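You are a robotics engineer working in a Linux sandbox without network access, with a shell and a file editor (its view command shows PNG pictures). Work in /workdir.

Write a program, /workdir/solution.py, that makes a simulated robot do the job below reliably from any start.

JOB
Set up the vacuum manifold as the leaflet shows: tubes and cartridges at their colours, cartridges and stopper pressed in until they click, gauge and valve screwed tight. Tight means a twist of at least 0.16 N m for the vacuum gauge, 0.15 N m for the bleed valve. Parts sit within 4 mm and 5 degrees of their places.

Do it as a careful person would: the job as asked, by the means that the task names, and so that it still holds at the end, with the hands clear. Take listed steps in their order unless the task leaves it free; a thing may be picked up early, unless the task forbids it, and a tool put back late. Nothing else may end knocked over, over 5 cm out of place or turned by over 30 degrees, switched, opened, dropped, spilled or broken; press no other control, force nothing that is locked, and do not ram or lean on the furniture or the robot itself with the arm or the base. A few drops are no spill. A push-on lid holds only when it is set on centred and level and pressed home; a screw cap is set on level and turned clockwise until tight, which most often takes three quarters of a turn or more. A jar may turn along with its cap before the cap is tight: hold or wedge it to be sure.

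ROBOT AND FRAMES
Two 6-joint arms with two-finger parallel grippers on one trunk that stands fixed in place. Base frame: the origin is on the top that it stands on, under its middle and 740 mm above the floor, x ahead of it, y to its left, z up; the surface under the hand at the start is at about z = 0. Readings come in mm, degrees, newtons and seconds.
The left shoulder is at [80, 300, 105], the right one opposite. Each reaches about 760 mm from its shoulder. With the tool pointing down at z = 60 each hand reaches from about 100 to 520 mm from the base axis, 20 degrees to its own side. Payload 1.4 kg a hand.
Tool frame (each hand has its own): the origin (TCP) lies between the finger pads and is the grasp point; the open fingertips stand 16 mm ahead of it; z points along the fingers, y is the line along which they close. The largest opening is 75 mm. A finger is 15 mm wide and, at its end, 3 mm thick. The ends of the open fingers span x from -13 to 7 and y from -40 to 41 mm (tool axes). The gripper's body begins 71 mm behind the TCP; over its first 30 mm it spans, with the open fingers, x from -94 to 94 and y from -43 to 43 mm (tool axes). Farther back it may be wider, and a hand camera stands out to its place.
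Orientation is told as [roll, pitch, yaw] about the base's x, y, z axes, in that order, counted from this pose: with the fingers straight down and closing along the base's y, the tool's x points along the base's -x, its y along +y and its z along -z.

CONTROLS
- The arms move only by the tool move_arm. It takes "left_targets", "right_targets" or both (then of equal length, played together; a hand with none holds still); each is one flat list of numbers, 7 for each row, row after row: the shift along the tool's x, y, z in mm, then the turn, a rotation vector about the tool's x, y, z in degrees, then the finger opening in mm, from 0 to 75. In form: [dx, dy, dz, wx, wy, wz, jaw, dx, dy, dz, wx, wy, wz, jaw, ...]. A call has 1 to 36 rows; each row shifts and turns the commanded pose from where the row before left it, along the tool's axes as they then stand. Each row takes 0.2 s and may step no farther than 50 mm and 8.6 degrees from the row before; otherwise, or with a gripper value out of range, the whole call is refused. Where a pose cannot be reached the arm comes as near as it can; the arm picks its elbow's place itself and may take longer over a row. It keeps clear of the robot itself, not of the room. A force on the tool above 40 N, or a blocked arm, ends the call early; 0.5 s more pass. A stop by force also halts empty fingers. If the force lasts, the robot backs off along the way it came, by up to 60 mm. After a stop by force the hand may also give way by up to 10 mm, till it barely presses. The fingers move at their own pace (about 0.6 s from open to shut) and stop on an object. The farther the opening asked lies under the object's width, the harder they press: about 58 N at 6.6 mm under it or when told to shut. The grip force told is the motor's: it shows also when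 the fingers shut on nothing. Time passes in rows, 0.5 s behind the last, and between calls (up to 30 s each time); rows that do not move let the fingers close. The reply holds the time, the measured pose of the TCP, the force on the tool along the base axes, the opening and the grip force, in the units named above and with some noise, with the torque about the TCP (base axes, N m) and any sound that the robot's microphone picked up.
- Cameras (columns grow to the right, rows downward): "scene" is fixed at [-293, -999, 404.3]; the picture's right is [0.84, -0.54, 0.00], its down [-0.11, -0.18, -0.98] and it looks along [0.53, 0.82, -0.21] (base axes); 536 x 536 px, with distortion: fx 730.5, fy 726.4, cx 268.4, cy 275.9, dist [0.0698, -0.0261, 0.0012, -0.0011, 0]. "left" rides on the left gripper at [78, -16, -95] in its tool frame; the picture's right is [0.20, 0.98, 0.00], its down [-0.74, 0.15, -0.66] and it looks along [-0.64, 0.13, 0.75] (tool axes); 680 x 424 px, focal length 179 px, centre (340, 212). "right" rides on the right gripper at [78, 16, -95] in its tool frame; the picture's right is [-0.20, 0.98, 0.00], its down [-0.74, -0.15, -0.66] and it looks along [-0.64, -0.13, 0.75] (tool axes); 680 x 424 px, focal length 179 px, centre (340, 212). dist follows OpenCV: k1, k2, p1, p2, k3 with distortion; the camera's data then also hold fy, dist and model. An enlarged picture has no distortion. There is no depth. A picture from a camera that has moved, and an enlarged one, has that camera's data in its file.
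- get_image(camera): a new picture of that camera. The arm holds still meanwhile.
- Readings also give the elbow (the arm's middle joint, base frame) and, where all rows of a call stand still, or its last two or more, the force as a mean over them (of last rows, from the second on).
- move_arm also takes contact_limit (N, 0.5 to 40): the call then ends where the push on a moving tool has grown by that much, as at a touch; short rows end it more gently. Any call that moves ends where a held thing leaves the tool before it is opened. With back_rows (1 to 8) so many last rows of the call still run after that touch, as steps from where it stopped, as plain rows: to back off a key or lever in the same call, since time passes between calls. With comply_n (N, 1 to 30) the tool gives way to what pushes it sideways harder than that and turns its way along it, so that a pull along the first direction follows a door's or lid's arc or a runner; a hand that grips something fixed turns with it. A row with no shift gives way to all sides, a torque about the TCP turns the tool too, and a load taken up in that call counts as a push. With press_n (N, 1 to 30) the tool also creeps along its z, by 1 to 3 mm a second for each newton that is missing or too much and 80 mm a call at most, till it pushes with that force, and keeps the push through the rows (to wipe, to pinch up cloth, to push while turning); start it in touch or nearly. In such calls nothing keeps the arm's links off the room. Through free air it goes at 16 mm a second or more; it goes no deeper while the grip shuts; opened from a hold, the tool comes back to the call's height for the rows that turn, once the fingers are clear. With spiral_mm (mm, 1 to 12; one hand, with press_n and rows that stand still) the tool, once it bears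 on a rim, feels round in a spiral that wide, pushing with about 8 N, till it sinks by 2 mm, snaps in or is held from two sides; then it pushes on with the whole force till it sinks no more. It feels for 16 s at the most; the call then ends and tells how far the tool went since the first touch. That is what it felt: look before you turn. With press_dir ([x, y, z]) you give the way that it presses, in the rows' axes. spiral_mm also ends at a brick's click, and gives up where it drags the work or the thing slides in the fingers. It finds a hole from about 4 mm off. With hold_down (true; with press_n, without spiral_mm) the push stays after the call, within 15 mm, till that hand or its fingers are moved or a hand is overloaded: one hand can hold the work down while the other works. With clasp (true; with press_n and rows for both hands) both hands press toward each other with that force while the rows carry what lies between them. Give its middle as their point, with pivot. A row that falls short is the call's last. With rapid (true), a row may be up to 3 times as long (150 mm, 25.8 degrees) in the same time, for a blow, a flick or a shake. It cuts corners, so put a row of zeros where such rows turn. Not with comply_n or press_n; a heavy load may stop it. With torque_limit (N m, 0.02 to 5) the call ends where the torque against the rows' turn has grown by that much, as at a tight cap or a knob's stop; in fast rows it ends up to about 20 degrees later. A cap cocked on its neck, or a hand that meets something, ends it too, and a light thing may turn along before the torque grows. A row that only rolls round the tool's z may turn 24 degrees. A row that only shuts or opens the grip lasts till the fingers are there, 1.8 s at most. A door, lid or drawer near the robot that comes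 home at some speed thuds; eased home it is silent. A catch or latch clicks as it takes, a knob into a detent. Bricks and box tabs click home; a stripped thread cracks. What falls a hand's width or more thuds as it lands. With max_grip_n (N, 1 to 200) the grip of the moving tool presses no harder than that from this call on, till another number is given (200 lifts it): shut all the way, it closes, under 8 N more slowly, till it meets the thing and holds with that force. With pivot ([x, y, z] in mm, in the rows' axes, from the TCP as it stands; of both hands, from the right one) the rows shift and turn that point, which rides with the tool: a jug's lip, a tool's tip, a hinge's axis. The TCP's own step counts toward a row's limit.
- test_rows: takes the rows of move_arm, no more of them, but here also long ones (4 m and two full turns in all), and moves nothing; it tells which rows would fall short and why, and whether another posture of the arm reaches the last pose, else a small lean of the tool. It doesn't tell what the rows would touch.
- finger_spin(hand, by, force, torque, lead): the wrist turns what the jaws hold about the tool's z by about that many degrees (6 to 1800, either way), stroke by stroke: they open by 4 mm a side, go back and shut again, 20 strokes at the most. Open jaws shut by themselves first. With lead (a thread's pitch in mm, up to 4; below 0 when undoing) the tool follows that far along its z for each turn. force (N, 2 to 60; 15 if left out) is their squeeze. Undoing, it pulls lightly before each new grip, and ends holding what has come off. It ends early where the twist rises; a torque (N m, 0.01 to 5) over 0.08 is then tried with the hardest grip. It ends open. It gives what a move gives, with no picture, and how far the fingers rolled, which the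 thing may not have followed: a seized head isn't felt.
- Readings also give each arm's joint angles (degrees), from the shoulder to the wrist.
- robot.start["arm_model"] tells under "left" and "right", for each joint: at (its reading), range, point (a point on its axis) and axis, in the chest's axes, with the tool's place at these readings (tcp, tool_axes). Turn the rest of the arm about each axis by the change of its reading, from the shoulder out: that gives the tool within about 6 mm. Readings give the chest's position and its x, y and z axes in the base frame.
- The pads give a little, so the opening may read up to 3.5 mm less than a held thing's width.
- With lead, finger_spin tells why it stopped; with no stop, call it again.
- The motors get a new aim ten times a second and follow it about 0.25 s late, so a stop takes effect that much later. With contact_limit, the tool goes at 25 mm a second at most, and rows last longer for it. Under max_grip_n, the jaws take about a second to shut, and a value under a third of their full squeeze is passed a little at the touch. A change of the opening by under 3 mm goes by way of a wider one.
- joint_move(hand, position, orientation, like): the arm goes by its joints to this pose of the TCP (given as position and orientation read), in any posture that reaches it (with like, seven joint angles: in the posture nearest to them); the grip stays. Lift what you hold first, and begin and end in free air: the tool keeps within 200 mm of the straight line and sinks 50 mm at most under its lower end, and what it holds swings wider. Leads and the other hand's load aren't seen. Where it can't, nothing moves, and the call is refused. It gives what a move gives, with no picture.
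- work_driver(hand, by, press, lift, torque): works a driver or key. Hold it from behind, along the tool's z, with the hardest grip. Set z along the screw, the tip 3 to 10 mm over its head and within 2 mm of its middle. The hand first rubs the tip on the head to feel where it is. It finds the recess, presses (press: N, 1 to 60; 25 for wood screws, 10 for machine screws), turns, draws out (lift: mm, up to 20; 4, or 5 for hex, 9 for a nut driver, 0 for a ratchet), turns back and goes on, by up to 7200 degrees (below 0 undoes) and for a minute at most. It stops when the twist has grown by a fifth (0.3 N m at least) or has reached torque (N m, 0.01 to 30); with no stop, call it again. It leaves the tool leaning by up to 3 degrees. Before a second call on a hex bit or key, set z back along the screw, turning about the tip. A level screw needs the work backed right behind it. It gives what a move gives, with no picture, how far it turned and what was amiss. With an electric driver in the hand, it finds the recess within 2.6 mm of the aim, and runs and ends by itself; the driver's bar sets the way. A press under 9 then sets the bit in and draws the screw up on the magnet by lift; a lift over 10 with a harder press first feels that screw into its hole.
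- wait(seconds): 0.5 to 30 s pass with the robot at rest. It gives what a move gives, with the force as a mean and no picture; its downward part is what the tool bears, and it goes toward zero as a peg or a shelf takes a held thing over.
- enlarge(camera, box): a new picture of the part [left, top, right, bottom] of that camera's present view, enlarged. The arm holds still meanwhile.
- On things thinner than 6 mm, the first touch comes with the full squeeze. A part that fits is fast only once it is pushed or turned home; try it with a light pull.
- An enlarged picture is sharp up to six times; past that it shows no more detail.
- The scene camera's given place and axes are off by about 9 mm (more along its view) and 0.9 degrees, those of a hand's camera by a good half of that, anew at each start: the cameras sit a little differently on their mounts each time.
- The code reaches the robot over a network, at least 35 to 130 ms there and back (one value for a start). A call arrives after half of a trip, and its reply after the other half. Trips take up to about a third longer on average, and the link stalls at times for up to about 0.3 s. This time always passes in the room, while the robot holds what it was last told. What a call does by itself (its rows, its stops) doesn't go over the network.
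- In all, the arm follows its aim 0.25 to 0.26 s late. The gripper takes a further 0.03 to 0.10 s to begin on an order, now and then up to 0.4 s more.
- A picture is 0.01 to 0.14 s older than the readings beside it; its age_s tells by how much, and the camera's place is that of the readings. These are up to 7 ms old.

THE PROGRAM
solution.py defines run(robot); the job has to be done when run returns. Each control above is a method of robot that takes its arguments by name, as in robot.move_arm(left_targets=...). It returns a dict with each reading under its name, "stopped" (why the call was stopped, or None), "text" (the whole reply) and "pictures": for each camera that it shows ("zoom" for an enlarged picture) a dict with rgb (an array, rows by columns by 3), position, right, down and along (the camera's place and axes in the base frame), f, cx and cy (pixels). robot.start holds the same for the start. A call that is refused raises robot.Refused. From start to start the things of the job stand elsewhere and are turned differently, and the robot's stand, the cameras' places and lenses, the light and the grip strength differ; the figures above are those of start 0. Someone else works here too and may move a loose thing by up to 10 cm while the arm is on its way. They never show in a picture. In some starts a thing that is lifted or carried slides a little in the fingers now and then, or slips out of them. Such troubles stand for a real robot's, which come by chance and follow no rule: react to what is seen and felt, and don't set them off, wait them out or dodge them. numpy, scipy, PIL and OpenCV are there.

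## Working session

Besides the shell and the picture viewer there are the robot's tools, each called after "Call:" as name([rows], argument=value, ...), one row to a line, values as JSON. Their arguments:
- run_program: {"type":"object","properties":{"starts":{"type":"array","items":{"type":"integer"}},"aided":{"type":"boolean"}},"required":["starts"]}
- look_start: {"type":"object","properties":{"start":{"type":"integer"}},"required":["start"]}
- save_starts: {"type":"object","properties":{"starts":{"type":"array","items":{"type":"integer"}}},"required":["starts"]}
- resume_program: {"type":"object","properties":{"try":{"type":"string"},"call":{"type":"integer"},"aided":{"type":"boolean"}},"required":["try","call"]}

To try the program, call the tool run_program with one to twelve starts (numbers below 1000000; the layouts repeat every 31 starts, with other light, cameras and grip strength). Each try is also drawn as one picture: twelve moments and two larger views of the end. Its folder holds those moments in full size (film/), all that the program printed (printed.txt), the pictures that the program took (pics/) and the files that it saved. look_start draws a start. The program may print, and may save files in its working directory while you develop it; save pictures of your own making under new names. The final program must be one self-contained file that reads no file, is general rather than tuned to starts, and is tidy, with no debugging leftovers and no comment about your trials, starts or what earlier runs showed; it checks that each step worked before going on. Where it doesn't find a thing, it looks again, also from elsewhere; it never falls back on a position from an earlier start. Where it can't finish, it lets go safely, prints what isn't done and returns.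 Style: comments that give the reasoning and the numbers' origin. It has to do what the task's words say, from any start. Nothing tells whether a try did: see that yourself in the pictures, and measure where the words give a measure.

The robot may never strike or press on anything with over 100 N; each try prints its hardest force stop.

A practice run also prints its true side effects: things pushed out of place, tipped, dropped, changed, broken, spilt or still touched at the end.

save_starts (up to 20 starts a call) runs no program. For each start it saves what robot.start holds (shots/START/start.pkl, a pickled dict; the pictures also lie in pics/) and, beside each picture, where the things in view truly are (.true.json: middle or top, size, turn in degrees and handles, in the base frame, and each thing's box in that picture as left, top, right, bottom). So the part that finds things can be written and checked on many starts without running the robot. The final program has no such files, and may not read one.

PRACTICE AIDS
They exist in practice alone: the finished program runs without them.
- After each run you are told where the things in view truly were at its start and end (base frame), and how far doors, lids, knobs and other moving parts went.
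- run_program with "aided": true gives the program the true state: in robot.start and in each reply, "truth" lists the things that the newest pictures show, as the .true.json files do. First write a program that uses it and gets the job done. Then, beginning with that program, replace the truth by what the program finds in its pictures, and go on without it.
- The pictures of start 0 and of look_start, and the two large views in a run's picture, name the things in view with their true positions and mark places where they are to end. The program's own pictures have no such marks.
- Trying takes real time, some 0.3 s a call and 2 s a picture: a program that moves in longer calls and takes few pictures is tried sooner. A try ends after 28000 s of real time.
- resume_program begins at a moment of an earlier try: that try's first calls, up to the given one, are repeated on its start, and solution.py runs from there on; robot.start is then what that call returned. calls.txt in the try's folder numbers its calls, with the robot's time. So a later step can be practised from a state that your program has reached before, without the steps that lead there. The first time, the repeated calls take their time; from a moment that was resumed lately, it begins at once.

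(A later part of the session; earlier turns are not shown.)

```bash
cd /workdir; cat src/c_parts.py src/d_calib.py
```

```text
# ---------------------------------------------------------------------------------------------
# The things of the job. All sizes were measured on the parts, from enlarged pictures.
# Large things have their origin under their middle, x along their length and the labels at -y.
# Slim parts have it at the tip that goes in first, with z up their axis.

PORTS = vec(-85, -51, -17, 17, 51, 85)  # x of the lid's ports; the rack's holes lie under the first five
PORT_Y = -19.0
TANK_TOP, TANK_FLOOR = 120.0, 6.0
LID_LIP, LID_TOP = 6.0, 18.0
RACK_TOP, RACK_FLOOR = 61.5, 2.5
BLOCK_TOP, STAND_TOP, STAND_FLOOR = 24.0, 36.0, 4.0
STAND_HOLES = vec(-88, -44, 0, 44, 88)
GAUGE_HOLE, VALVE_HOLE = (-76, 24), (76, 24)


def rack_model():
    m = Model(2.5)
    m.box((-100, -41, RACK_TOP - 2.5), (100, 41, RACK_TOP))
    m.box((-97, -41, 16), (97, 41, 18.5), edges=False)
    for lo, hi in ((-100, -97), (97, 100)):
        m.box((lo, -41, 0), (hi, 41, RACK_TOP - 2.5), edges=False)
    for x, y in itertools.product((-100, 100), (-41, 41)):
        m.line((x, y, 0), (x, y, RACK_TOP), 3)
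    m.cone(RACK_TOP, 104.4, 8.65, rims=(1, 1), place=slide(0, 14, 0))
    m.marks = [((x, -34.25, RACK_TOP), colour) for x, colour in zip(PORTS, COLOURS)]
    for x in PORTS[:5]:
        m.ring(slide(x, PORT_Y, 0), RACK_TOP, 8.6)
        m.rectangle(x, -34.25, RACK_TOP, 21.3, 8.4)
    m.bulk = [(slide(0, 0, RACK_TOP / 2), vec(100, 41, RACK_TOP / 2), 0.0), m.bulk[-1]]
    return m


def lid_model():
    m = Model(3.0)
    m.box((-114, -54, LID_LIP), (114, 54, LID_TOP))
    m.box((-25.3, 8.5, LID_TOP), (25.3, 21.5, 43), edges=False)
    m.gap = 1.6
    for x, y, radius in [(x, PORT_Y, 3.3) for x in PORTS] + [GAUGE_HOLE + (5.25,), VALVE_HOLE + (4.2,)]:
        m.ring(slide(x, y, 0), LID_TOP, radius)
    m.gap = 2.2
    m.marks = [((x, -45.1, LID_TOP), colour) for x, colour in zip(PORTS, COLOURS)]
    for x in PORTS[:5]:
        m.rectangle(x, -45.1, LID_TOP, 21.5, 9.3)
    return m


def tank_model():
    """Of the clear tank only the outer contour shows reliably, and that faintly. Its corners are round."""
    m = Model(3.0, faint=1.0)
    for z in (0, TANK_TOP):
        m.rectangle(0, 0, z, 222, 102, trim=10)
    for x, y in itertools.product((-104, 104), (-44, 44)):
        m.cone(0, TANK_TOP, 7, rims=(0, 0), place=slide(x, y, 0), opaque=False)
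    m.contour, m.bulk = [hull(np.vstack(m.pieces))], []
    for s in (1, -1):
        m.box((-111, s * 47.5 - 3.5, 0), (111, s * 47.5 + 3.5, TANK_TOP), edges=False, opaque=False)
        m.box((s * 107.5 - 3.5, -51, 0), (s * 107.5 + 3.5, 51, TANK_TOP), edges=False, opaque=False)
    return m


def block_model():
    """The flat block in which gauge and valve come."""
    m = Model(3.0)
    m.box((-118, -48, 0), (118, 48, BLOCK_TOP))
    m.gap = 1.2
    m.marks = [((x, -28, BLOCK_TOP), "black") for x in range(-100, 101, 40)]
    for (x, y, z), _ in m.marks:
        m.ring(slide(x, y, 0), z, 3.5)
    m.holes = [(-45, 24.3), (45, 24.3)]
    return m


def stand_model():
    """The stand with the tubes in its back row and cartridges in its front row."""
    m = Model(3.0)
    m.box((-108, -44, 0), (108, 44, STAND_TOP))
    m.gap = 1.8
    for x, y in itertools.product(STAND_HOLES, (-24, 24)):
        m.ring(slide(x, y, 0), STAND_TOP, 8.3)
    m.marks = [((x, 24, 88), None) for x in STAND_HOLES]  # the tubes' bands, in any order
    return m


def slim(m, length, rests, patch):
    """rests: the ways in which the part lies, as (tip height, tilt, roll).

    patch: paint, z and area (mm2) of the patch by which it is first spotted.
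    """
    m.length, m.patch = length, patch
    m.rests = [slide(0, 0, z) @ turn(Y, tilt) @ turn(Z, roll) for z, tilt, roll in rests]
    return m


def tube_model(colour):
    m = Model(1.2)
    m.cone(1, 8, 4, 7.9, rims=(0, 0), opaque=False)
    m.cone(8, 74, 7.9, rims=(0, 0), opaque=False)
    m.cone(74, 94, 8.0, paint=colour)
    m.cone(94, 100, 7.9, rims=(0, 1), opaque=False)
    return slim(m, 100, [(8, 90, 0)], (colour, 84, 320))


def cartridge_model(colour):
    m = Model(1.0)
    m.cone(0, 1.5, 1.5, 2.1, rims=(1, 0))
    m.cone(1.5, 8, 2.1, rims=(0, 0))
    m.cone(8, 11, 4.8, 7.75, rims=(1, 0))
    m.cone(11, 28, 7.75, rims=(0, 0), paint="white")
    m.cone(28, 48, 7.75, rims=(0, 0))
    m.cone(48, 70, 7.85, paint=colour)
    m.cone(70, 74, 7.75, rims=(0, 0))
    m.cone(74, 76, 10.4, rims=(1, 1))
    return slim(m, 76, [(7.3, 87.6, 0)], (colour, 59, 340))


def stopcock_model():
    """The lever is on the -y end of the cross barrel."""
    m = Model(0.9)
    m.cone(0, 4.7, 1.7, 3.2, rims=(1, 0))
    m.cone(4.7, 19, 3.2, rims=(0, 1), paint="white")
    m.cone(19, 48, 6.52, rims=(1, 0), paint="white")
    m.cone(48, 49, 6.52, 5.5, rims=(0, 1))
    m.cone(-11, 11, 4.5, place=slide(0, 0, 30) @ turn(X, -90))
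    m.box((-1.3, -11, 22.5), (1.3, -7.2, 42), edges=False)
    m.spots([(0, -9.3, z) for z in (23.5, 36, 37.5, 39, 40.5)], (0, 0, 0), "orange", 1)
    return slim(m, 49, [(6.5, 90, roll) for roll in (-10, 10, 170, 190)], ("white", 30, 480))


def stopper_model():
    m = Model(0.9, layer="dark")
    m.cone(0, 4.7, 1.7, 3.2, rims=(1, 0))
    m.cone(4.7, 19, 3.2, rims=(0, 0), paint="black")
    m.cone(19, 40, 7.4, paint="black")
    m.spots(corners((-4, -4, 40), (4, 4, 40)), Z, "black", 1)
    return slim(m, 40, [(7.4, 90, 0)], ("black", 26, 460))


def valve_model():
    m = Model(1.0, layer="brass")
    m.cone(0, 1.8, 3.0, 3.9, rims=(1, 0))
    m.cone(1.8, 10, 3.9, rims=(0, 0))
    m.cone(10, 25, 7.0, rims=(1, 0), paint="yellow")
    m.cone(25, 42, 12.9, paint="yellow")
    m.cone(42, 61.5, 4.3, rims=(0, 1), paint="yellow")
    m.spots(corners((-7, -7, 42), (7, 7, 42)), Z, "yellow", 3)
    return slim(m, 61.5, [(12.9, 90, 0)], ("yellow", 32, 800))


def gauge_model():
    m = Model(1.2)
    m.cone(0, 1.8, 4.0, 4.95, rims=(1, 0))
    m.cone(1.8, 10, 4.95, rims=(0, 0))
    m.cone(10, 30, 7.6, rims=(0, 0))
    m.cone(30, 32, 19, 21, rims=(1, 1))
    m.cone(32, 52, 21, rims=(0, 1))
    m.cone(52, 54, 21, 19, rims=(0, 1))
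    return slim(m, 54, [(21, 90, 0), (54, 180, 0)], ("black", 42, 1200))


def finger_model(side):
    """Outline of the fully open fingers, in the frame of the nominal camera."""
    m, back = Model(0.8), inv(nominal_camera(side))
    for s in (1, -1):
        inner = [(5, 0, 16.5), (-4, 0, 16.5)], [(-8.5, 0, 13), (-19.4, 0, 0), (-26.7, 0, -11), (-34.8, 0, -22)]
        outer = [(7, 2.5, 12), (6.8, 6.55, -10)], [(7.6, 8.3, -17), (8.1, 17.4, -40)]
        tip = [(6.3, 0.2, 15.5), (6.3, 2.2, 15.5)]
        for chain in (*inner, *outer, tip):
            m.gap = 0.25 if chain is tip else 0.8
            ends = put(back, [(x, s * (37.5 + y), z) for x, y, z in chain])
            for a, b in zip(ends, ends[1:]):
                m.line(a, b, 0.3)
    return m


# A finger is a wedge: at each z it reaches from x = 7 back to the given x, with the given thickness.
FINGER = [(16, -5, 2.7), (-5, -24, 6), (-14, -32, 7.5), (-22, -42, 11), (-30, -62, 15), (-38, -96, 19), (-56, -96, 22)]
PALM = (-96, -43, -100), (8, 43, -55)


def hand_pieces(opening):
    """Corners of the convex pieces that the gripper is made of, in the tool frame."""
    pieces = [np.array([(x, s * (opening / 2 + y), z) for z, back, thick in FINGER[a:b]
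                        for x in (7, back) for y in (0, thick)], float)
              for s in (1, -1) for a, b in ((0, 3), (2, 5), (4, 7))]
    return pieces + [corners(*PALM), corners((-75, -30, -200), (-13, 30, -100))]
# ---------------------------------------------------------------------------------------------
# Calibration. The readings come from the motors, so the cameras truly lie up to a centimetre and
# some degrees off. The error is modelled per arm as: an offset of each joint, a give of each
# joint under the arm's weight, a shift and tilt of the base and a shift and turn of the camera.

JOINT_OFFSETS, GIVE, BASE, MOUNT, ARM_TERMS = slice(0, 6), slice(6, 10), slice(10, 15), slice(15, 21), 21
# Expected values and spreads; the gives (degrees per N m, joints 2 to 5) were measured on the arm.
ARM_MEAN = np.r_[np.zeros(6), 0.05, 0.05, 0.26, 0.53, np.zeros(11)]
ARM_SPREAD = np.r_[1.5, 1.5, 1.5, 1.5, 1.5, 2.5, 0.03, 0.03, 0.06, 0.1, 6, 6, 5, np.radians([0.8, 0.8]),
                   sigmas(5, 5, 6, 0.5, 0.5, 0.5)]
# Mass (kg) of each link from the upper arm on, and its middle in the link's frame.
MASSES = [(1.47, (0, 0, 132)), (0.98, (122, 0, 30)), (0.47, (59, 0, 35)), (0.40, (15, 0, 0)), (0.75, (81, 0, -6))]
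ARM_NOISE = sigmas(0.3, 0.3, 0.3, 0.05, 0.05, 0.05)  # what this model leaves unexplained at the camera


def weight_torques(side, frames):
    """Torque (N m) of the arm's weight about each joint."""
    torques = np.zeros(frames[0].shape[:-2] + (6,))
    for j, axis in enumerate(joint_axes(side)):
        for k, (mass, middle) in enumerate(MASSES, 1):
            if k >= j:
                lever = put(frames[k], middle) - frames[j][..., :3, 3]
                torques[..., j] += mass * 9.81e-3 * (np.cross(lever, -Z) * (frames[j][..., :3, :3] @ axis)).sum(-1)
    return torques


def correction(side, terms, q, slopes=False):
    """The motion that takes the hand from where it is read to where it is.

    With slopes, also its derivatives by the first 15 terms, as small motions in the base frame.
    """
    frames = links(side, q)
    torques = weight_torques(side, frames)
    offsets = terms[JOINT_OFFSETS] + np.r_[0, terms[GIVE], 0] * torques
    offsets[..., 4:] += 0.06 * np.tanh(torques[..., 4:] / 0.03)  # backlash of the two small motors
    foot = slide(arm_base(side) * (1, 1, 0))
    base = foot @ exp6(np.r_[terms[BASE], 0]) @ inv(foot)
    true = [base @ f for f in links(side, q + offsets)]
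    motion = true[6] @ inv(frames[6])
    if not slopes:
        return motion
    joints = np.stack([adjoint(f)[..., 3:] @ np.radians(a) for f, a in zip(true, joint_axes(side))], -1)
    standing = np.broadcast_to(adjoint(foot)[:, :5], joints.shape[:-1] + (5,))
    return motion, np.concatenate([joints, joints[..., 1:5] * torques[..., None, 1:5], standing], -1)


class Calibration:
    """Least-squares estimate of both arms' errors and of where the landmarks stand."""

    def __init__(self):
        self.terms = {1: ARM_MEAN.copy(), -1: ARM_MEAN.copy()}
        self.places, self.heights, self.sightings = [], [], []

    def camera(self, side, q, read):
        terms = self.terms[side]
        return correction(side, terms, q) @ read @ exp6(terms[MOUNT])

    def landmark(self, pose, z):
        """Registers a thing that stands upright at about the height z; returns its number."""
        self.places.append(levelled(pose, z))
        self.heights.append(z)
        return len(self.places) - 1

    def add(self, shot, number, fit):
        seen = inv(shot.cam) @ fit.pose
        spread = adjoint(inv(seen)) * ARM_NOISE
        weight = np.linalg.inv(np.linalg.cholesky(np.linalg.inv(fit.information) + spread @ spread.T))
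        self.sightings.append((shot.side, shot.q, shot.read, number, seen, weight))

    def solve(self, rounds=3):
        """Returns each sighting's remaining error in standard deviations. Large ones count less."""
        sides, qs, reads, numbers, seen, weights = map(np.array, zip(*self.sightings))
        count = 2 * ARM_TERMS + 4 * len(self.places)
        errors = np.zeros(len(sides))
        for step in range(rounds):
            places = np.array(self.places)[numbers]
            rows, gaps = np.zeros((len(sides), 6, count)), np.zeros((len(sides), 6))
            for first, side in ((0, 1), (ARM_TERMS, -1)):
                mine = np.flatnonzero(sides == side)
                if len(mine):
                    motion, slopes = correction(side, self.terms[side], qs[mine], slopes=True)
                    camera = motion @ reads[mine] @ exp6(self.terms[side][MOUNT])
                    gaps[mine] = log6(inv(camera @ seen[mine]) @ places[mine])
                    rows[mine, :, first:first + ARM_TERMS] = adjoint(inv(places[mine])) @ np.concatenate(
                        [slopes, adjoint(camera)], -1)
            for k, axis in enumerate((0, 1, 2, 5)):
                rows[np.arange(len(sides)), axis, 2 * ARM_TERMS + 4 * numbers + k] = -1
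            rows, gaps = (weights @ rows).reshape(-1, count), (weights @ gaps[..., None]).ravel()
            # A landmark is free on the table; its height is known to about half a millimetre.
            spread = np.r_[ARM_SPREAD, ARM_SPREAD, np.tile((100, 100, 0.5, 1), len(self.places))]
            away = np.concatenate([self.terms[1] - ARM_MEAN, self.terms[-1] - ARM_MEAN]
                                  + [(0, 0, p[2, 3] - z, 0) for p, z in zip(self.places, self.heights)])
            for _ in range(3):
                trusted = rows.T * np.repeat(1 / (1 + (errors / 5) ** 2), 6)
                x = np.linalg.solve(trusted @ rows + np.diag(spread ** -2), trusted @ gaps - away / spread ** 2)
                errors = norm((gaps - rows @ x).reshape(-1, 6), axis=1)
            self.terms[1] += x[:ARM_TERMS]
            self.terms[-1] += x[ARM_TERMS:2 * ARM_TERMS]
            for i, (dx, dy, dz, spin) in enumerate(x[2 * ARM_TERMS:].reshape(-1, 4)):
                self.places[i] = self.places[i] @ upright(dx, dy, dz, math.degrees(spin))
        return errors
```

```bash
cd /workdir; cat src/e_room.py src/f_arm.py
```

```text
# ---------------------------------------------------------------------------------------------
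# What is in the way, and paths around it

FAR = 40.0  # clearances beyond this are not told apart
CELL = 6.0  # of the map of the table
GRID = np.stack(np.meshgrid(np.arange(-120, 850, CELL), np.arange(-900, 1250, CELL), indexing="ij"), -1)
LEVELS = vec(0, 10, 20, 32, 45, 60, 80, 100, 130, 165, 200, 240, 280, 330)

# The arm as balls (link, centre, radius); link 6 is the tool.
ARM_BALLS = ([(1, (0, 0, z), 36) for z in (110, 160, 210)] + [(2, (0, 0, 0), 44), (2, (40, 0, 50), 40)]
             + [(2, (x, 0, 60), 31) for x in (90, 130, 170, 210)] + [(3, (0, 0, 0), 38), (3, (70, 0, 40), 40)])
HAND_BALLS = ([((x, y, z), 15) for x in (-82, -56, -30, -5) for y in (-29, 0, 29) for z in (-69, -88)]
              + [((-44, 0, z), 33) for z in (-115, -142, -170)])


class Thing:
    def __init__(self, kind, model, pose, colour=None):
        self.kind, self.model, self.pose, self.colour = kind, model, pose, colour
        self.name = f"{colour} {kind}" if colour else kind
        self.landmark = None  # its number in the calibration, while it stands still
        self.seat = None  # the thing in which it stands, and how deep
        self.depth = 0.0
        self.done = False

    def bulk(self):
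        return [(self.pose @ place, half, radius) for place, half, radius in self.model.bulk]


def shell(model):
    """Points all over a model, for its clearance while it is carried."""
    points = []
    for place, half, radius in model.bulk:
        if radius:
            a = np.arange(8) * np.pi / 4
            around = np.c_[np.cos(a), np.sin(a)] * radius
        else:
            xs, ys = (np.linspace(-h, h, 2 + int(h / 11)) for h in half[:2])
            around = [(x, y) for x in xs for y in ys if abs(x) == half[0] or abs(y) == half[1]]
        points.append(put(place, [(x, y, z) for x, y in around
                                  for z in np.linspace(-half[2], half[2], 2 + int(half[2] / 10))]))
    return np.vstack(points)


def hand_balls(side, opening):
    """The hand as points with radii, in the tool frame; the fingers are sampled finely."""
    zs, backs, thicks = np.array(FINGER[::-1], float).T
    balls = list(HAND_BALLS)
    for z, s in itertools.product((16, 10, 3, -5, -14, -22, -30, -38, -52), (1, -1)):
        back, thick = np.interp(z, zs, backs), np.interp(z, zs, thicks)
        for x in np.linspace(7, back, min(6, 2 + int((7 - back) / 9))):
            balls += [((x, s * (opening / 2 + y), z), 0) for y in ((0, thick) if x in (7, back) else (thick,))]
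    lens = vec(81, -16.5 * side, -106)
    balls += [(lens, 19)] + [(lens + t * (vec(-10, 0, -120) - lens), 10) for t in (0.3, 0.55, 0.8)]
    return np.array([b[0] for b in balls], float), np.array([b[1] for b in balls], float)


def arm_bulk(side, q, opening):
    """An arm as an obstacle."""
    frames = links(side, q)
    boxes = [(1, (-38, -38, -30), (38, 38, 300)), (2, (-40, -38, -40), (270, 38, 95)),
             (3, (-35, -36, -36), (112, 36, 80)), (6, *PALM), (6, (-77, -33, -200), (-11, 33, -100)),
             (6, (-10, -16.5 * side - 16, -126), (98, -16.5 * side + 16, -90))]
    for s, ((z1, _, _), (z0, back, thick)) in itertools.product((1, -1), zip(FINGER, FINGER[1:])):
        y0, y1 = sorted((s * opening / 2, s * (opening / 2 + thick)))
        boxes.append((6, (back, y0, z0), (7, y1, z1)))
    return [(frames[k] @ slide((vec(*lo) + hi) / 2), (vec(*hi) - lo) / 2, 0.0) for k, lo, hi in boxes]


# The arms' columns and the camera mast between them.
TRUNK = [(slide(66, y, 75), vec(48, 48, 75), 48.0) for y in (300, -300)] + [(slide(-10, 0, 300), vec(62, 62, 300), 62.0)]
FEET = [(slide(59, y, 0), vec(38, 101, 5), 0.0) for y in (300, -300)]  # the plates that the columns stand on


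def bulk_distance(points, radii, bulk):
    """Distance from each ball to the nearest of the rounded boxes, up to FAR."""
    out = np.full(len(points), FAR)
    columns = np.ascontiguousarray(points.T)
    lo, hi, pad = columns.min(1), columns.max(1), FAR / 2 + radii.max()
    for place, half, radius in bulk:
        middle, extent = place[:3, 3], abs(place[:3, :3]) @ half + pad
        if (middle + extent < lo).any() or (middle - extent > hi).any():
            continue
        near = np.flatnonzero(abs(columns[1] - middle[1]) < extent[1])
        near = near[(abs(columns[0, near] - middle[0]) < extent[0]) & (abs(columns[2, near] - middle[2]) < extent[2])]
        x, y, z = (abs((points[near] - middle) @ place[:3, :3]) - half + (radius, radius, 0)).T
        flat = np.hypot(np.maximum(x, 0), np.maximum(y, 0)) + np.minimum(np.maximum(x, y), 0) - radius
        gap = np.hypot(np.maximum(flat, 0), np.maximum(z, 0)) + np.minimum(np.maximum(flat, z), 0)
        out[near] = np.minimum(out[near], gap - radii[near])
    return out


def silhouette(shot, pieces, grow):
    """Mask of where convex pieces (corners in the base frame) appear in a picture."""
    mask = np.zeros(shot.rgb.shape[:2], "u1")
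    for piece in pieces:
        local = put(inv(shot.cam), piece)
        front, behind = local[local[:, 2] > 15], local[local[:, 2] <= 15]
        if len(front):
            t = (front[:, None, 2:] - 15) / (front[:, None, 2:] - behind[:, 2:])
            cut = (front[:, None] + t * (behind - front[:, None])).reshape(-1, 3)
            cv2.fillConvexPoly(mask, cv2.convexHull(np.rint(shot.pixels(np.vstack([front, cut]))).astype("i")), 1)
    return cv2.dilate(mask, np.ones((2 * grow + 1,) * 2, "u1")) > 0


class Room:
    """The known things, the walls, and a map of whatever else stands on the table."""

    def __init__(self):
        self.things = []
        self.floor = np.zeros(GRID.shape[:2], bool)  # where the bare table has been seen
        self.walls = self.clutter = None
        self.heights = np.zeros(GRID.shape[:2])

    def of_kind(self, kind, colour=None):
        return [t for t in self.things if t.kind == kind and colour in (None, t.colour)]

    def one(self, kind):
        return next(iter(self.of_kind(kind)), None)

    def chart(self, shots):
        """Carves the map: a place is free if the table is seen through it from anywhere.

        It is taken if it shows something unknown in every picture that has it in view.
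        """
        cells = GRID.reshape(-1, 2)
        votes = np.zeros((3, len(LEVELS), len(cells)), "u1")
        known = [put(t.pose, p) for t in self.things if t.kind != "tank" for p in t.model.pieces]
        for shot in shots:
            covered = shot.robot | silhouette(shot, known, int(2 + shot.f / 90))
            state = np.where(covered, 0, np.where(shot.mask("bare"), 1, 3 - shot.mask("table"))).astype("u1")
            back = inv(shot.cam).astype("f")
            flat = cells.astype("f") @ back[:3, :2].T + back[:3, 3]
            for k, z in enumerate(LEVELS):
                local = flat + z * back[:3, 2]
                uv = shot.pixels(local)
                seen = np.flatnonzero(shot.inside(uv) & (local[:, 2] > 20) & (local[:, 2] < 750)
                                      & (norm(local, axis=1) < 3.5 * (shot.cam[2, 3] - z)))
                votes[:, k, seen] += shot.sample(state, uv[seen]) == vec(1, 2, 3)[:, None]
            shot.cache.clear()
        free, uneven, foreign = votes.reshape((3, -1) + GRID.shape[:2])
        taken = uneven + foreign
        self.floor = ndimage.binary_opening((free[0] > 0) & (free[0] >= taken[0]), iterations=2)
        # The walls lie beyond the table; behind its front edge, where the robot stands, is open air.
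        home = [(-450, -440), (-450, 440), (430, -440), (430, 440)]
        self.walls = hull(np.vstack([cv2.convexHull(GRID[self.floor].astype("f"))[:, 0], home]))
        solid = (free == 0) & (taken > 0)
        solid[0] = (taken[0] > free[0]) & (GRID[..., 0] > 130)
        # Of a shiny cup only the mouth differs from the table: what is under such a place counts as taken.
        patches = ndimage.label(ndimage.binary_opening(((free + uneven == 0) & (foreign > 1))[6], np.ones((3, 3))))[0]
        mouths = (np.bincount(patches.ravel()) < 90)[patches]
        solid[:7] |= ndimage.binary_dilation(mouths, iterations=2) & ndimage.binary_dilation(solid[0], iterations=4)
        solid[4:] |= (free[4:] == 0) & solid[3]
        self.heights = np.r_[0, LEVELS[1:], 400][np.cumprod(solid, 0).sum(0)]
        self.heights = ndimage.grey_opening(self.heights, 2)
        self.fill_clutter()

    def fill_clutter(self):
        """Distance to the clutter from each voxel. Stubs under 25 mm next to known things are their shadows."""
        points = np.c_[GRID.reshape(-1, 2), np.full(GRID[..., 0].size, 6.0)]
        gap = bulk_distance(points, np.zeros(len(points)), [b for t in self.things for b in t.bulk()])
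        gap = gap.reshape(self.heights.shape)
        self.heights[(gap < 9) | ((gap < 20) & (self.heights < 25))] = 0
        empty = np.arange(CELL / 2, 400, CELL) > self.heights[..., None]
        self.clutter = np.minimum(np.stack([ndimage.distance_transform_edt(e) * CELL if not e.all() else e * 99.0
                                            for e in np.moveaxis(empty, 2, 0)], 2), 99).astype("f")
        for k in range(1, self.clutter.shape[2]):
            self.clutter[..., k] = np.minimum(self.clutter[..., k], self.clutter[..., k - 1] + 0.8 * CELL)

    def open_at(self, point):
        """Whether a point is over the table and not inside tall clutter."""
        cell = np.clip(np.rint((point[:2] - GRID[0, 0]) / CELL).astype(int), 0, vec(*GRID.shape[:2]).astype(int) - 1)
        return (self.walls[:, :2] @ point[:2] + self.walls[:, 2]).max() < 0 and self.heights[tuple(cell)] < 100

    def distance(self, points, radii, ignore=(), extra=(), table=True):
        """Clearance of each ball. The fingers may come close to the flat table, so it counts as 7 mm farther."""
        bulk = [b for t in self.things if t not in ignore for b in t.bulk()] + list(extra)
        out = np.minimum(bulk_distance(points, radii, bulk), points[:, 2] - radii + 7 if table else FAR)
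        if self.walls is not None:
            index = np.rint((points - (*GRID[0, 0], CELL / 2)) / CELL).astype(int)
            gap = self.clutter[tuple(np.clip(index, 0, np.array(self.clutter.shape) - 1).T)] - CELL / 2
            out = np.minimum(out, gap - radii)
            outer = np.flatnonzero((abs(points[:, 1]) > 350) | (points[:, 0] > 350))
            gap = -(points[outer, :2] @ self.walls[:, :2].T + self.walls[:, 2]).max(1)
            out[outer] = np.minimum(out[outer], gap - radii[outer])
        return out
# ---------------------------------------------------------------------------------------------
# An arm: its readings, its pictures and its moves

PARK = vec(-10, -30, 95, 70, 90, 0)  # drawn in and high, over the robot's own foot
JOINT_REACH = vec(6, 6, 6, 4.5, 3.5, 2.5)  # about how many mm the hand moves for a degree of each joint
ROOMY = 20.0  # clearance on the way: the arm trails its command and cuts corners by about 10 mm
OVERHEAD = 112.0  # a loose thing may be where it was not seen; the tallest, a tube in its stand, has 104 mm


class Trouble(Exception):
    """A step did not go as it should."""


class Arm:
    def __init__(self, robot, name, room, calibration):
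        self.robot, self.name, self.room, self.calibration = robot, name, room, calibration
        self.side, self.other = (1 if name == "left" else -1), None
        self.take(robot.start)
        self.command, self.bias, self.jaw = self.read, EYE, min(75.0, self.width)
        self.aside = PARK  # where it waits while the other arm works
        self.held, self.grip = None, None  # the thing in the hand, and its pose in the tool frame
        self.eye = nominal_camera(self.side)  # the camera's pose in the frame of the fingers
        self.random = np.random.default_rng(0)
        picture = robot.start["pictures"][name]
        # The gripper's grey body fills the bottom of each picture and tells the camera's colour cast.
        grey = picture["rgb"][340:415, 305:375].reshape(-1, 3).mean(0) + 1
        self.gains = grey.mean() / grey
        self.mount = inv(self.read) @ Shot(picture, self.gains).read

    def take(self, reply):
        angles = Rotation.from_euler("xyz", reply[self.name + "_orientation"], degrees=True)
        self.read = frame(angles.as_matrix(), reply[self.name + "_position"]) @ TOOL_DOWN
        self.q = np.delete(reply[self.name + "_joint angles"], 2)
        self.width, self.heard = reply[self.name + "_width"], reply["text"]
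        self.force, self.torque = (np.array(reply[self.name + k]) for k in ("_contact_force", "_ft_torque"))

    @property
    def tip(self):
        """From the tool frame that the readings go by to that of the real fingers."""
        return self.mount @ exp6(self.calibration.terms[self.side][MOUNT]) @ inv(self.eye)

    @property
    def tool(self):
        """Where the fingers truly are."""
        return correction(self.side, self.calibration.terms[self.side], self.q) @ self.read @ self.tip

    @property
    def posture(self):
        """The joint angles that truly go with that pose."""
        q = inverse(self.side, self.tool)
        return self.q if np.isnan(q).any() else q

    def as_read(self, poses):
        """What the readings will be when the fingers are at these poses."""
        read = wanted = poses @ inv(self.tip)
        for _ in range(2):
            q = inverse(self.side, read)
            q = np.where(np.isnan(q), vec(0, 70, 16, 40, 90, 0), q)
            read = inv(correction(self.side, self.calibration.terms[self.side], q)) @ wanted
        return read

    # Pictures

    def develop(self, picture):
        shot = Shot(picture, self.gains)
        shot.side, shot.q = self.side, self.q
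        shot.screens = [hull(put(inv(self.eye), piece)) for piece in hand_pieces(self.width)]
        shot.cam = self.calibration.camera(self.side, shot.q, shot.read)
        self.log(shot, picture)  #dbg
        return shot

    def robot_mask(self, shot):
        """Where the robot itself shows in a picture."""
        bulk = TRUNK + arm_bulk(self.side, self.q, 0)[:2] + arm_bulk(-self.side, self.other.q, 0)[:6]
        pieces = [put(self.tool, piece) for piece in hand_pieces(self.width + 4)]
        pieces.append(put(self.tool, corners((-96, -50, -110), (14, 50, -50))))
        return silhouette(shot, pieces + [put(place, corners(-half, half)) for place, half, _ in bulk],
                          int(shot.f / 25))

    def picture(self, box=None):
        if box is None:
            return self.develop(self.robot.get_image(camera=self.name)["pictures"][self.name])
        return self.develop(self.robot.enlarge(camera=self.name, box=[int(v) for v in box])["pictures"]["zoom"])

    def pixels(self, points):
        """Where points fall in the plain picture, and which are in front of the camera."""
        local = put(inv(self.tool @ self.eye), points)
        return (340, 212) + 179.3 * local[:, :2] / np.maximum(local[:, 2:], 1), local[:, 2] > 20

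    def zoom(self, points, slack=8.0):
        """The largest picture, up to 4 px a mm, that holds the points with some mm of slack around them."""
        points = np.asarray(points, float)
        least = max(1 / 6, 179.3 / 4 / max(60, np.median(put(inv(self.tool @ self.eye), points)[:, 2])))
        uv, ahead = self.pixels((points[:, None] + slack * np.vstack([np.eye(3), -np.eye(3)])).reshape(-1, 3))
        uv = np.clip(uv[ahead] if ahead.any() else uv, 0, (680, 424))
        full = vec(680, 424)
        size = np.floor(full * np.clip((np.ptp(uv, axis=0) / full).max(), least, 1))
        corner = np.clip(np.rint((uv.min(0) + uv.max(0) - size) / 2), 0, full - size)
        return self.picture([*corner, *(corner + size)])

    def find_fingers(self):
        """Measures where the camera sits relative to the open fingers. Returns whether it worked."""
        shot, model = self.picture((204, 127, 476, 297)), finger_model(self.side)
        shot.cam, shot.screens = EYE, []
        tries = sorted((shifted(model, shot, slide(0, 0, z), 55) for z in range(-18, 19, 3)), key=lambda t: -t[0])
        fit = max((refine(model, [shot], pose, EYE, sigmas(6, 6, 7, 0.2, 0.2, 0.3)) for _, pose in tries[:3]),
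                  key=lambda f: f.good)
        say(self.name, "fingers", round(fit.good, 2), fit.pose[:3, 3].round(1))  #dbg
        if fit.good > 0.75:
            self.eye = nominal_camera(self.side) @ inv(fit.pose)
        return fit.good > 0.75

    # Clearance and paths

    def clearance(self, poses, opening, load=None, ignore=(), q=None, alone=False):
        """Least clearance of the arm at each tool pose, with load: points that it carries.

        Alone, it reckons with the other arm standing aside.
        """
        q = np.nan_to_num(inverse(self.side, poses)) if q is None else q
        frames = links(self.side, q)
        points, radii = hand_balls(self.side, opening)
        if load is not None:
            points, radii = np.vstack([points, load]), np.r_[radii, np.zeros(len(load))]
        hand = put(poses, points)
        own = bulk_distance((hand @ frames[1][:, :3, :3] + inv(frames[1])[:, None, :3, 3]).reshape(-1, 3),
                            np.tile(radii, len(q)), [(slide(0, 0, 140), vec(34, 34, 140), 34.0)])
        arm = np.stack([put(frames[k], centre) for k, centre, _ in ARM_BALLS], 1)
        radii = np.r_[radii, [r for _, _, r in ARM_BALLS]]
        other = self.other.aside if alone else self.other.posture
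        extra = TRUNK + FEET + arm_bulk(-self.side, other, self.other.width)
        gaps = self.room.distance(np.concatenate([hand, arm], 1).reshape(-1, 3), np.tile(radii, len(q)),
                                  (self.held, *ignore), extra).reshape(len(q), -1)
        gaps[:, -len(ARM_BALLS)] += 2 * ROOMY  # the upper arm starts at its own column
        return np.minimum(gaps.min(1), own.reshape(len(q), -1).min(1) + 5)

    def lowest(self, poses, opening, load=None):
        """Height of the lowest point of the hand and its load."""
        points, radii = hand_balls(self.side, opening)
        low = (put(poses, points)[..., 2] - radii).min(-1)
        return low if load is None else np.minimum(low, put(poses, load)[..., 2].min(-1))

    @property
    def load(self):
        return None if self.held is None else put(self.grip, shell(self.held.model))

    def route(self, goal):
        """Joint angles of a clear way to the goal, by a search among raised and random postures."""
        start, load = self.posture, self.load

        def length(a, b):
            return norm((a - b) * JOINT_REACH, axis=-1)

        def room_at(q):
            poses = forward(self.side, q)
            gaps = self.clearance(poses, self.width, load, q=q)
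            if self.held is not None and self.held.kind in ("rack", "lid"):  # carried about level
                gaps[(poses @ self.grip)[:, 2, 2] < 0.85] = -1
            return np.c_[gaps, self.lowest(poses, self.width, load)]

        ends = room_at(np.array([start, goal]))
        ends -= np.c_[(1.5, 1.5), 1.5 + 0.12 * ends[:, 1]]

        def free(q, roomy):
            """Near the ends of the way there may be as little room as at the ends themselves."""
            near = [end + np.outer(length(q, at), (0.12, 0.25)) for end, at in zip(ends, (start, goal))]
            return (room_at(q) >= np.minimum(np.minimum(*near), (roomy, OVERHEAD * roomy / ROOMY))).all(1)

        def clear(a, b, roomy):
            return free(np.linspace(a, b, 3 + int(length(a, b) / 14)), roomy).all()

        if clear(start, goal, ROOMY):
            return np.array([start, goal])
        for roomy, count in ((ROOMY, 60), (ROOMY, 200), (0.6 * ROOMY, 300)):
            nodes = self.postures(start, goal, count)
            nodes = np.vstack([start, goal, nodes[free(nodes, roomy)]])
            cost = length(nodes[:, None], nodes) + 40
            heap, reached, checks = [(0.0, 0.0, 0, 0)], {}, 0
            while heap and 1 not in reached and checks < 5 * count:
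                _, spent, node, parent = heapq.heappop(heap)
                checks += node not in reached
                if node not in reached and (node == 0 or clear(nodes[parent], nodes[node], roomy)):
                    reached[node] = parent
                    for k in {1, *np.argsort(cost[node])[:25]} - set(reached):
                        heapq.heappush(heap, (spent + cost[node, k] + 1.6 * cost[k, 1] * (k != 1),
                                              spent + cost[node, k], k, node))
            if 1 in reached:
                path = [1]
                while path[-1]:
                    path.append(reached[path[-1]])
                return nodes[path[::-1]]
        raise Trouble(f"the {self.name} arm has no clear way")

    def postures(self, start, goal, count):
        """Postures on the way between two, with the hand raised, drawn in and tilted by random amounts."""
        r = self.random.uniform(size=(6, 3 * count))
        share = np.clip(r[0] * 2 - 0.5, 0, 1)[:, None]
        poses = forward(self.side, start + share * (goal - start))
        out = unit((poses[:, :3, 3] - arm_base(self.side)) * (1, 1, 0))
        poses[:, :3, 3] += r[1, :, None] * (260 * r[2, :, None] * Z - 170 * (r[3, :, None] - 0.25) * out)
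        tilt = np.cross(out, Z) * np.radians(55 * r[1] * (r[4] - 0.3))[:, None]
        poses[:, :3, :3] = Rotation.from_rotvec(tilt).as_matrix() @ poses[:, :3, :3]
        q = inverse(self.side, poses)
        q[r[5] < 0.15] = (PARK + self.random.normal(size=q.shape) * (35, 15, 15, 15, 25, 40))[r[5] < 0.15]
        return q[margin(q) > 4][:count]

    # Moves

    def send(self, commands, **options):
        """Plays commanded poses as rows. Returns the reply of the last call."""
        commands = np.asarray(commands)
        steps = log6(inv(np.concatenate([[self.command], commands[:-1]])) @ commands)
        rows = np.c_[steps[:, :3], np.degrees(steps[:, 3:]), np.full(len(steps), self.jaw)]
        for first in range(0, len(rows), 36):
            reply = self.robot.move_arm(**{self.name + "_targets": rows[first:first + 36].ravel().tolist()}, **options)
            self.take(reply)
            self.other.take(reply)
            self.command = commands[:first + 36][-1]
            self.note(reply, options)  #dbg
            gap, twist = distance(self.command, self.read)
            if reply["stopped"] or "press_n" in options or gap > 25 or twist > 12:
                self.command, self.bias = self.read, EYE
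                break
        if self.held is not None:
            self.held.pose = self.tool @ self.grip
        return reply

    def follow(self, poses, speed, still=0, **options):
        """Runs along closely spaced true poses at up to speed mm a row, easing in and out."""
        commands = np.concatenate([[self.command], self.as_read(poses) @ self.bias])
        gap, twist = distance(commands[:-1], commands[1:])
        course = np.r_[0, np.cumsum(np.maximum(gap / speed, twist / min(7.0, speed / 3)) + 1e-9)]
        marks = [0.0]
        while marks[-1] < course[-1]:
            ease = 0.35 + 0.6 * min(marks[-1], course[-1] - marks[-1]) if speed > 10 else 1
            marks.append(marks[-1] + min(1, ease))
        at = np.interp(vec(*marks[1:]) * course[-1] / marks[-1], course, np.arange(len(course)))
        i = np.minimum(at.astype(int), len(commands) - 2)
        rows = commands[i] @ exp6(log6(inv(commands[i]) @ commands[i + 1]) * (at - i)[:, None])
        return self.send(list(rows) + [rows[-1]] * still, **options)

    def line(self, goal, speed=12.0, **options):
        """Straight to a true pose."""
        start = self.tool
        return self.follow(between(start, goal, 1 + int(distance(start, goal)[0] / 25)), speed, **options)

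    def travel(self, goal):
        """To a true pose or to joint angles, around everything."""
        q = goal if goal.ndim == 1 else inverse(self.side, goal)
        if margin(q) < 0:
            raise Trouble(f"the {self.name} arm cannot reach there")
        for _ in range(3):
            path = self.route(q)
            self.bias = EYE
            dense = np.vstack([np.linspace(a, b, 2 + int(abs(a - b).max() / 2))[1:] for a, b in zip(path, path[1:])])
            reply = self.follow(forward(self.side, dense), 40.0)
            if not reply["stopped"] and distance(self.tool, forward(self.side, q))[0] < 20:
                return
            if self.held is not None and self.width < 2:
                break
        raise Trouble(f"the {self.name} arm was stopped on its way: {reply['stopped']}")

    def settle(self, goal, tolerance=0.5, tries=3):
        """Friction leaves the tool about a millimetre off its command; this aims past the goal by as much."""
        for _ in range(tries):
            error = inv(self.tool) @ goal
            gap, twist = distance(EYE, error)
            if gap < tolerance and twist < 0.8 * tolerance:
                break
            if gap > 12:
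                raise Trouble(f"the {self.name} hand does not get to its place")
            self.send(between(self.command, self.command @ error, 1 + int(max(gap / 6, twist / 4))))
            self.bias = inv(self.as_read(goal)) @ self.command

    def jaws(self, opening, **options):
        self.jaw = float(np.clip(opening, 0, 75))
        return self.send([self.command] * 3, **options)
```

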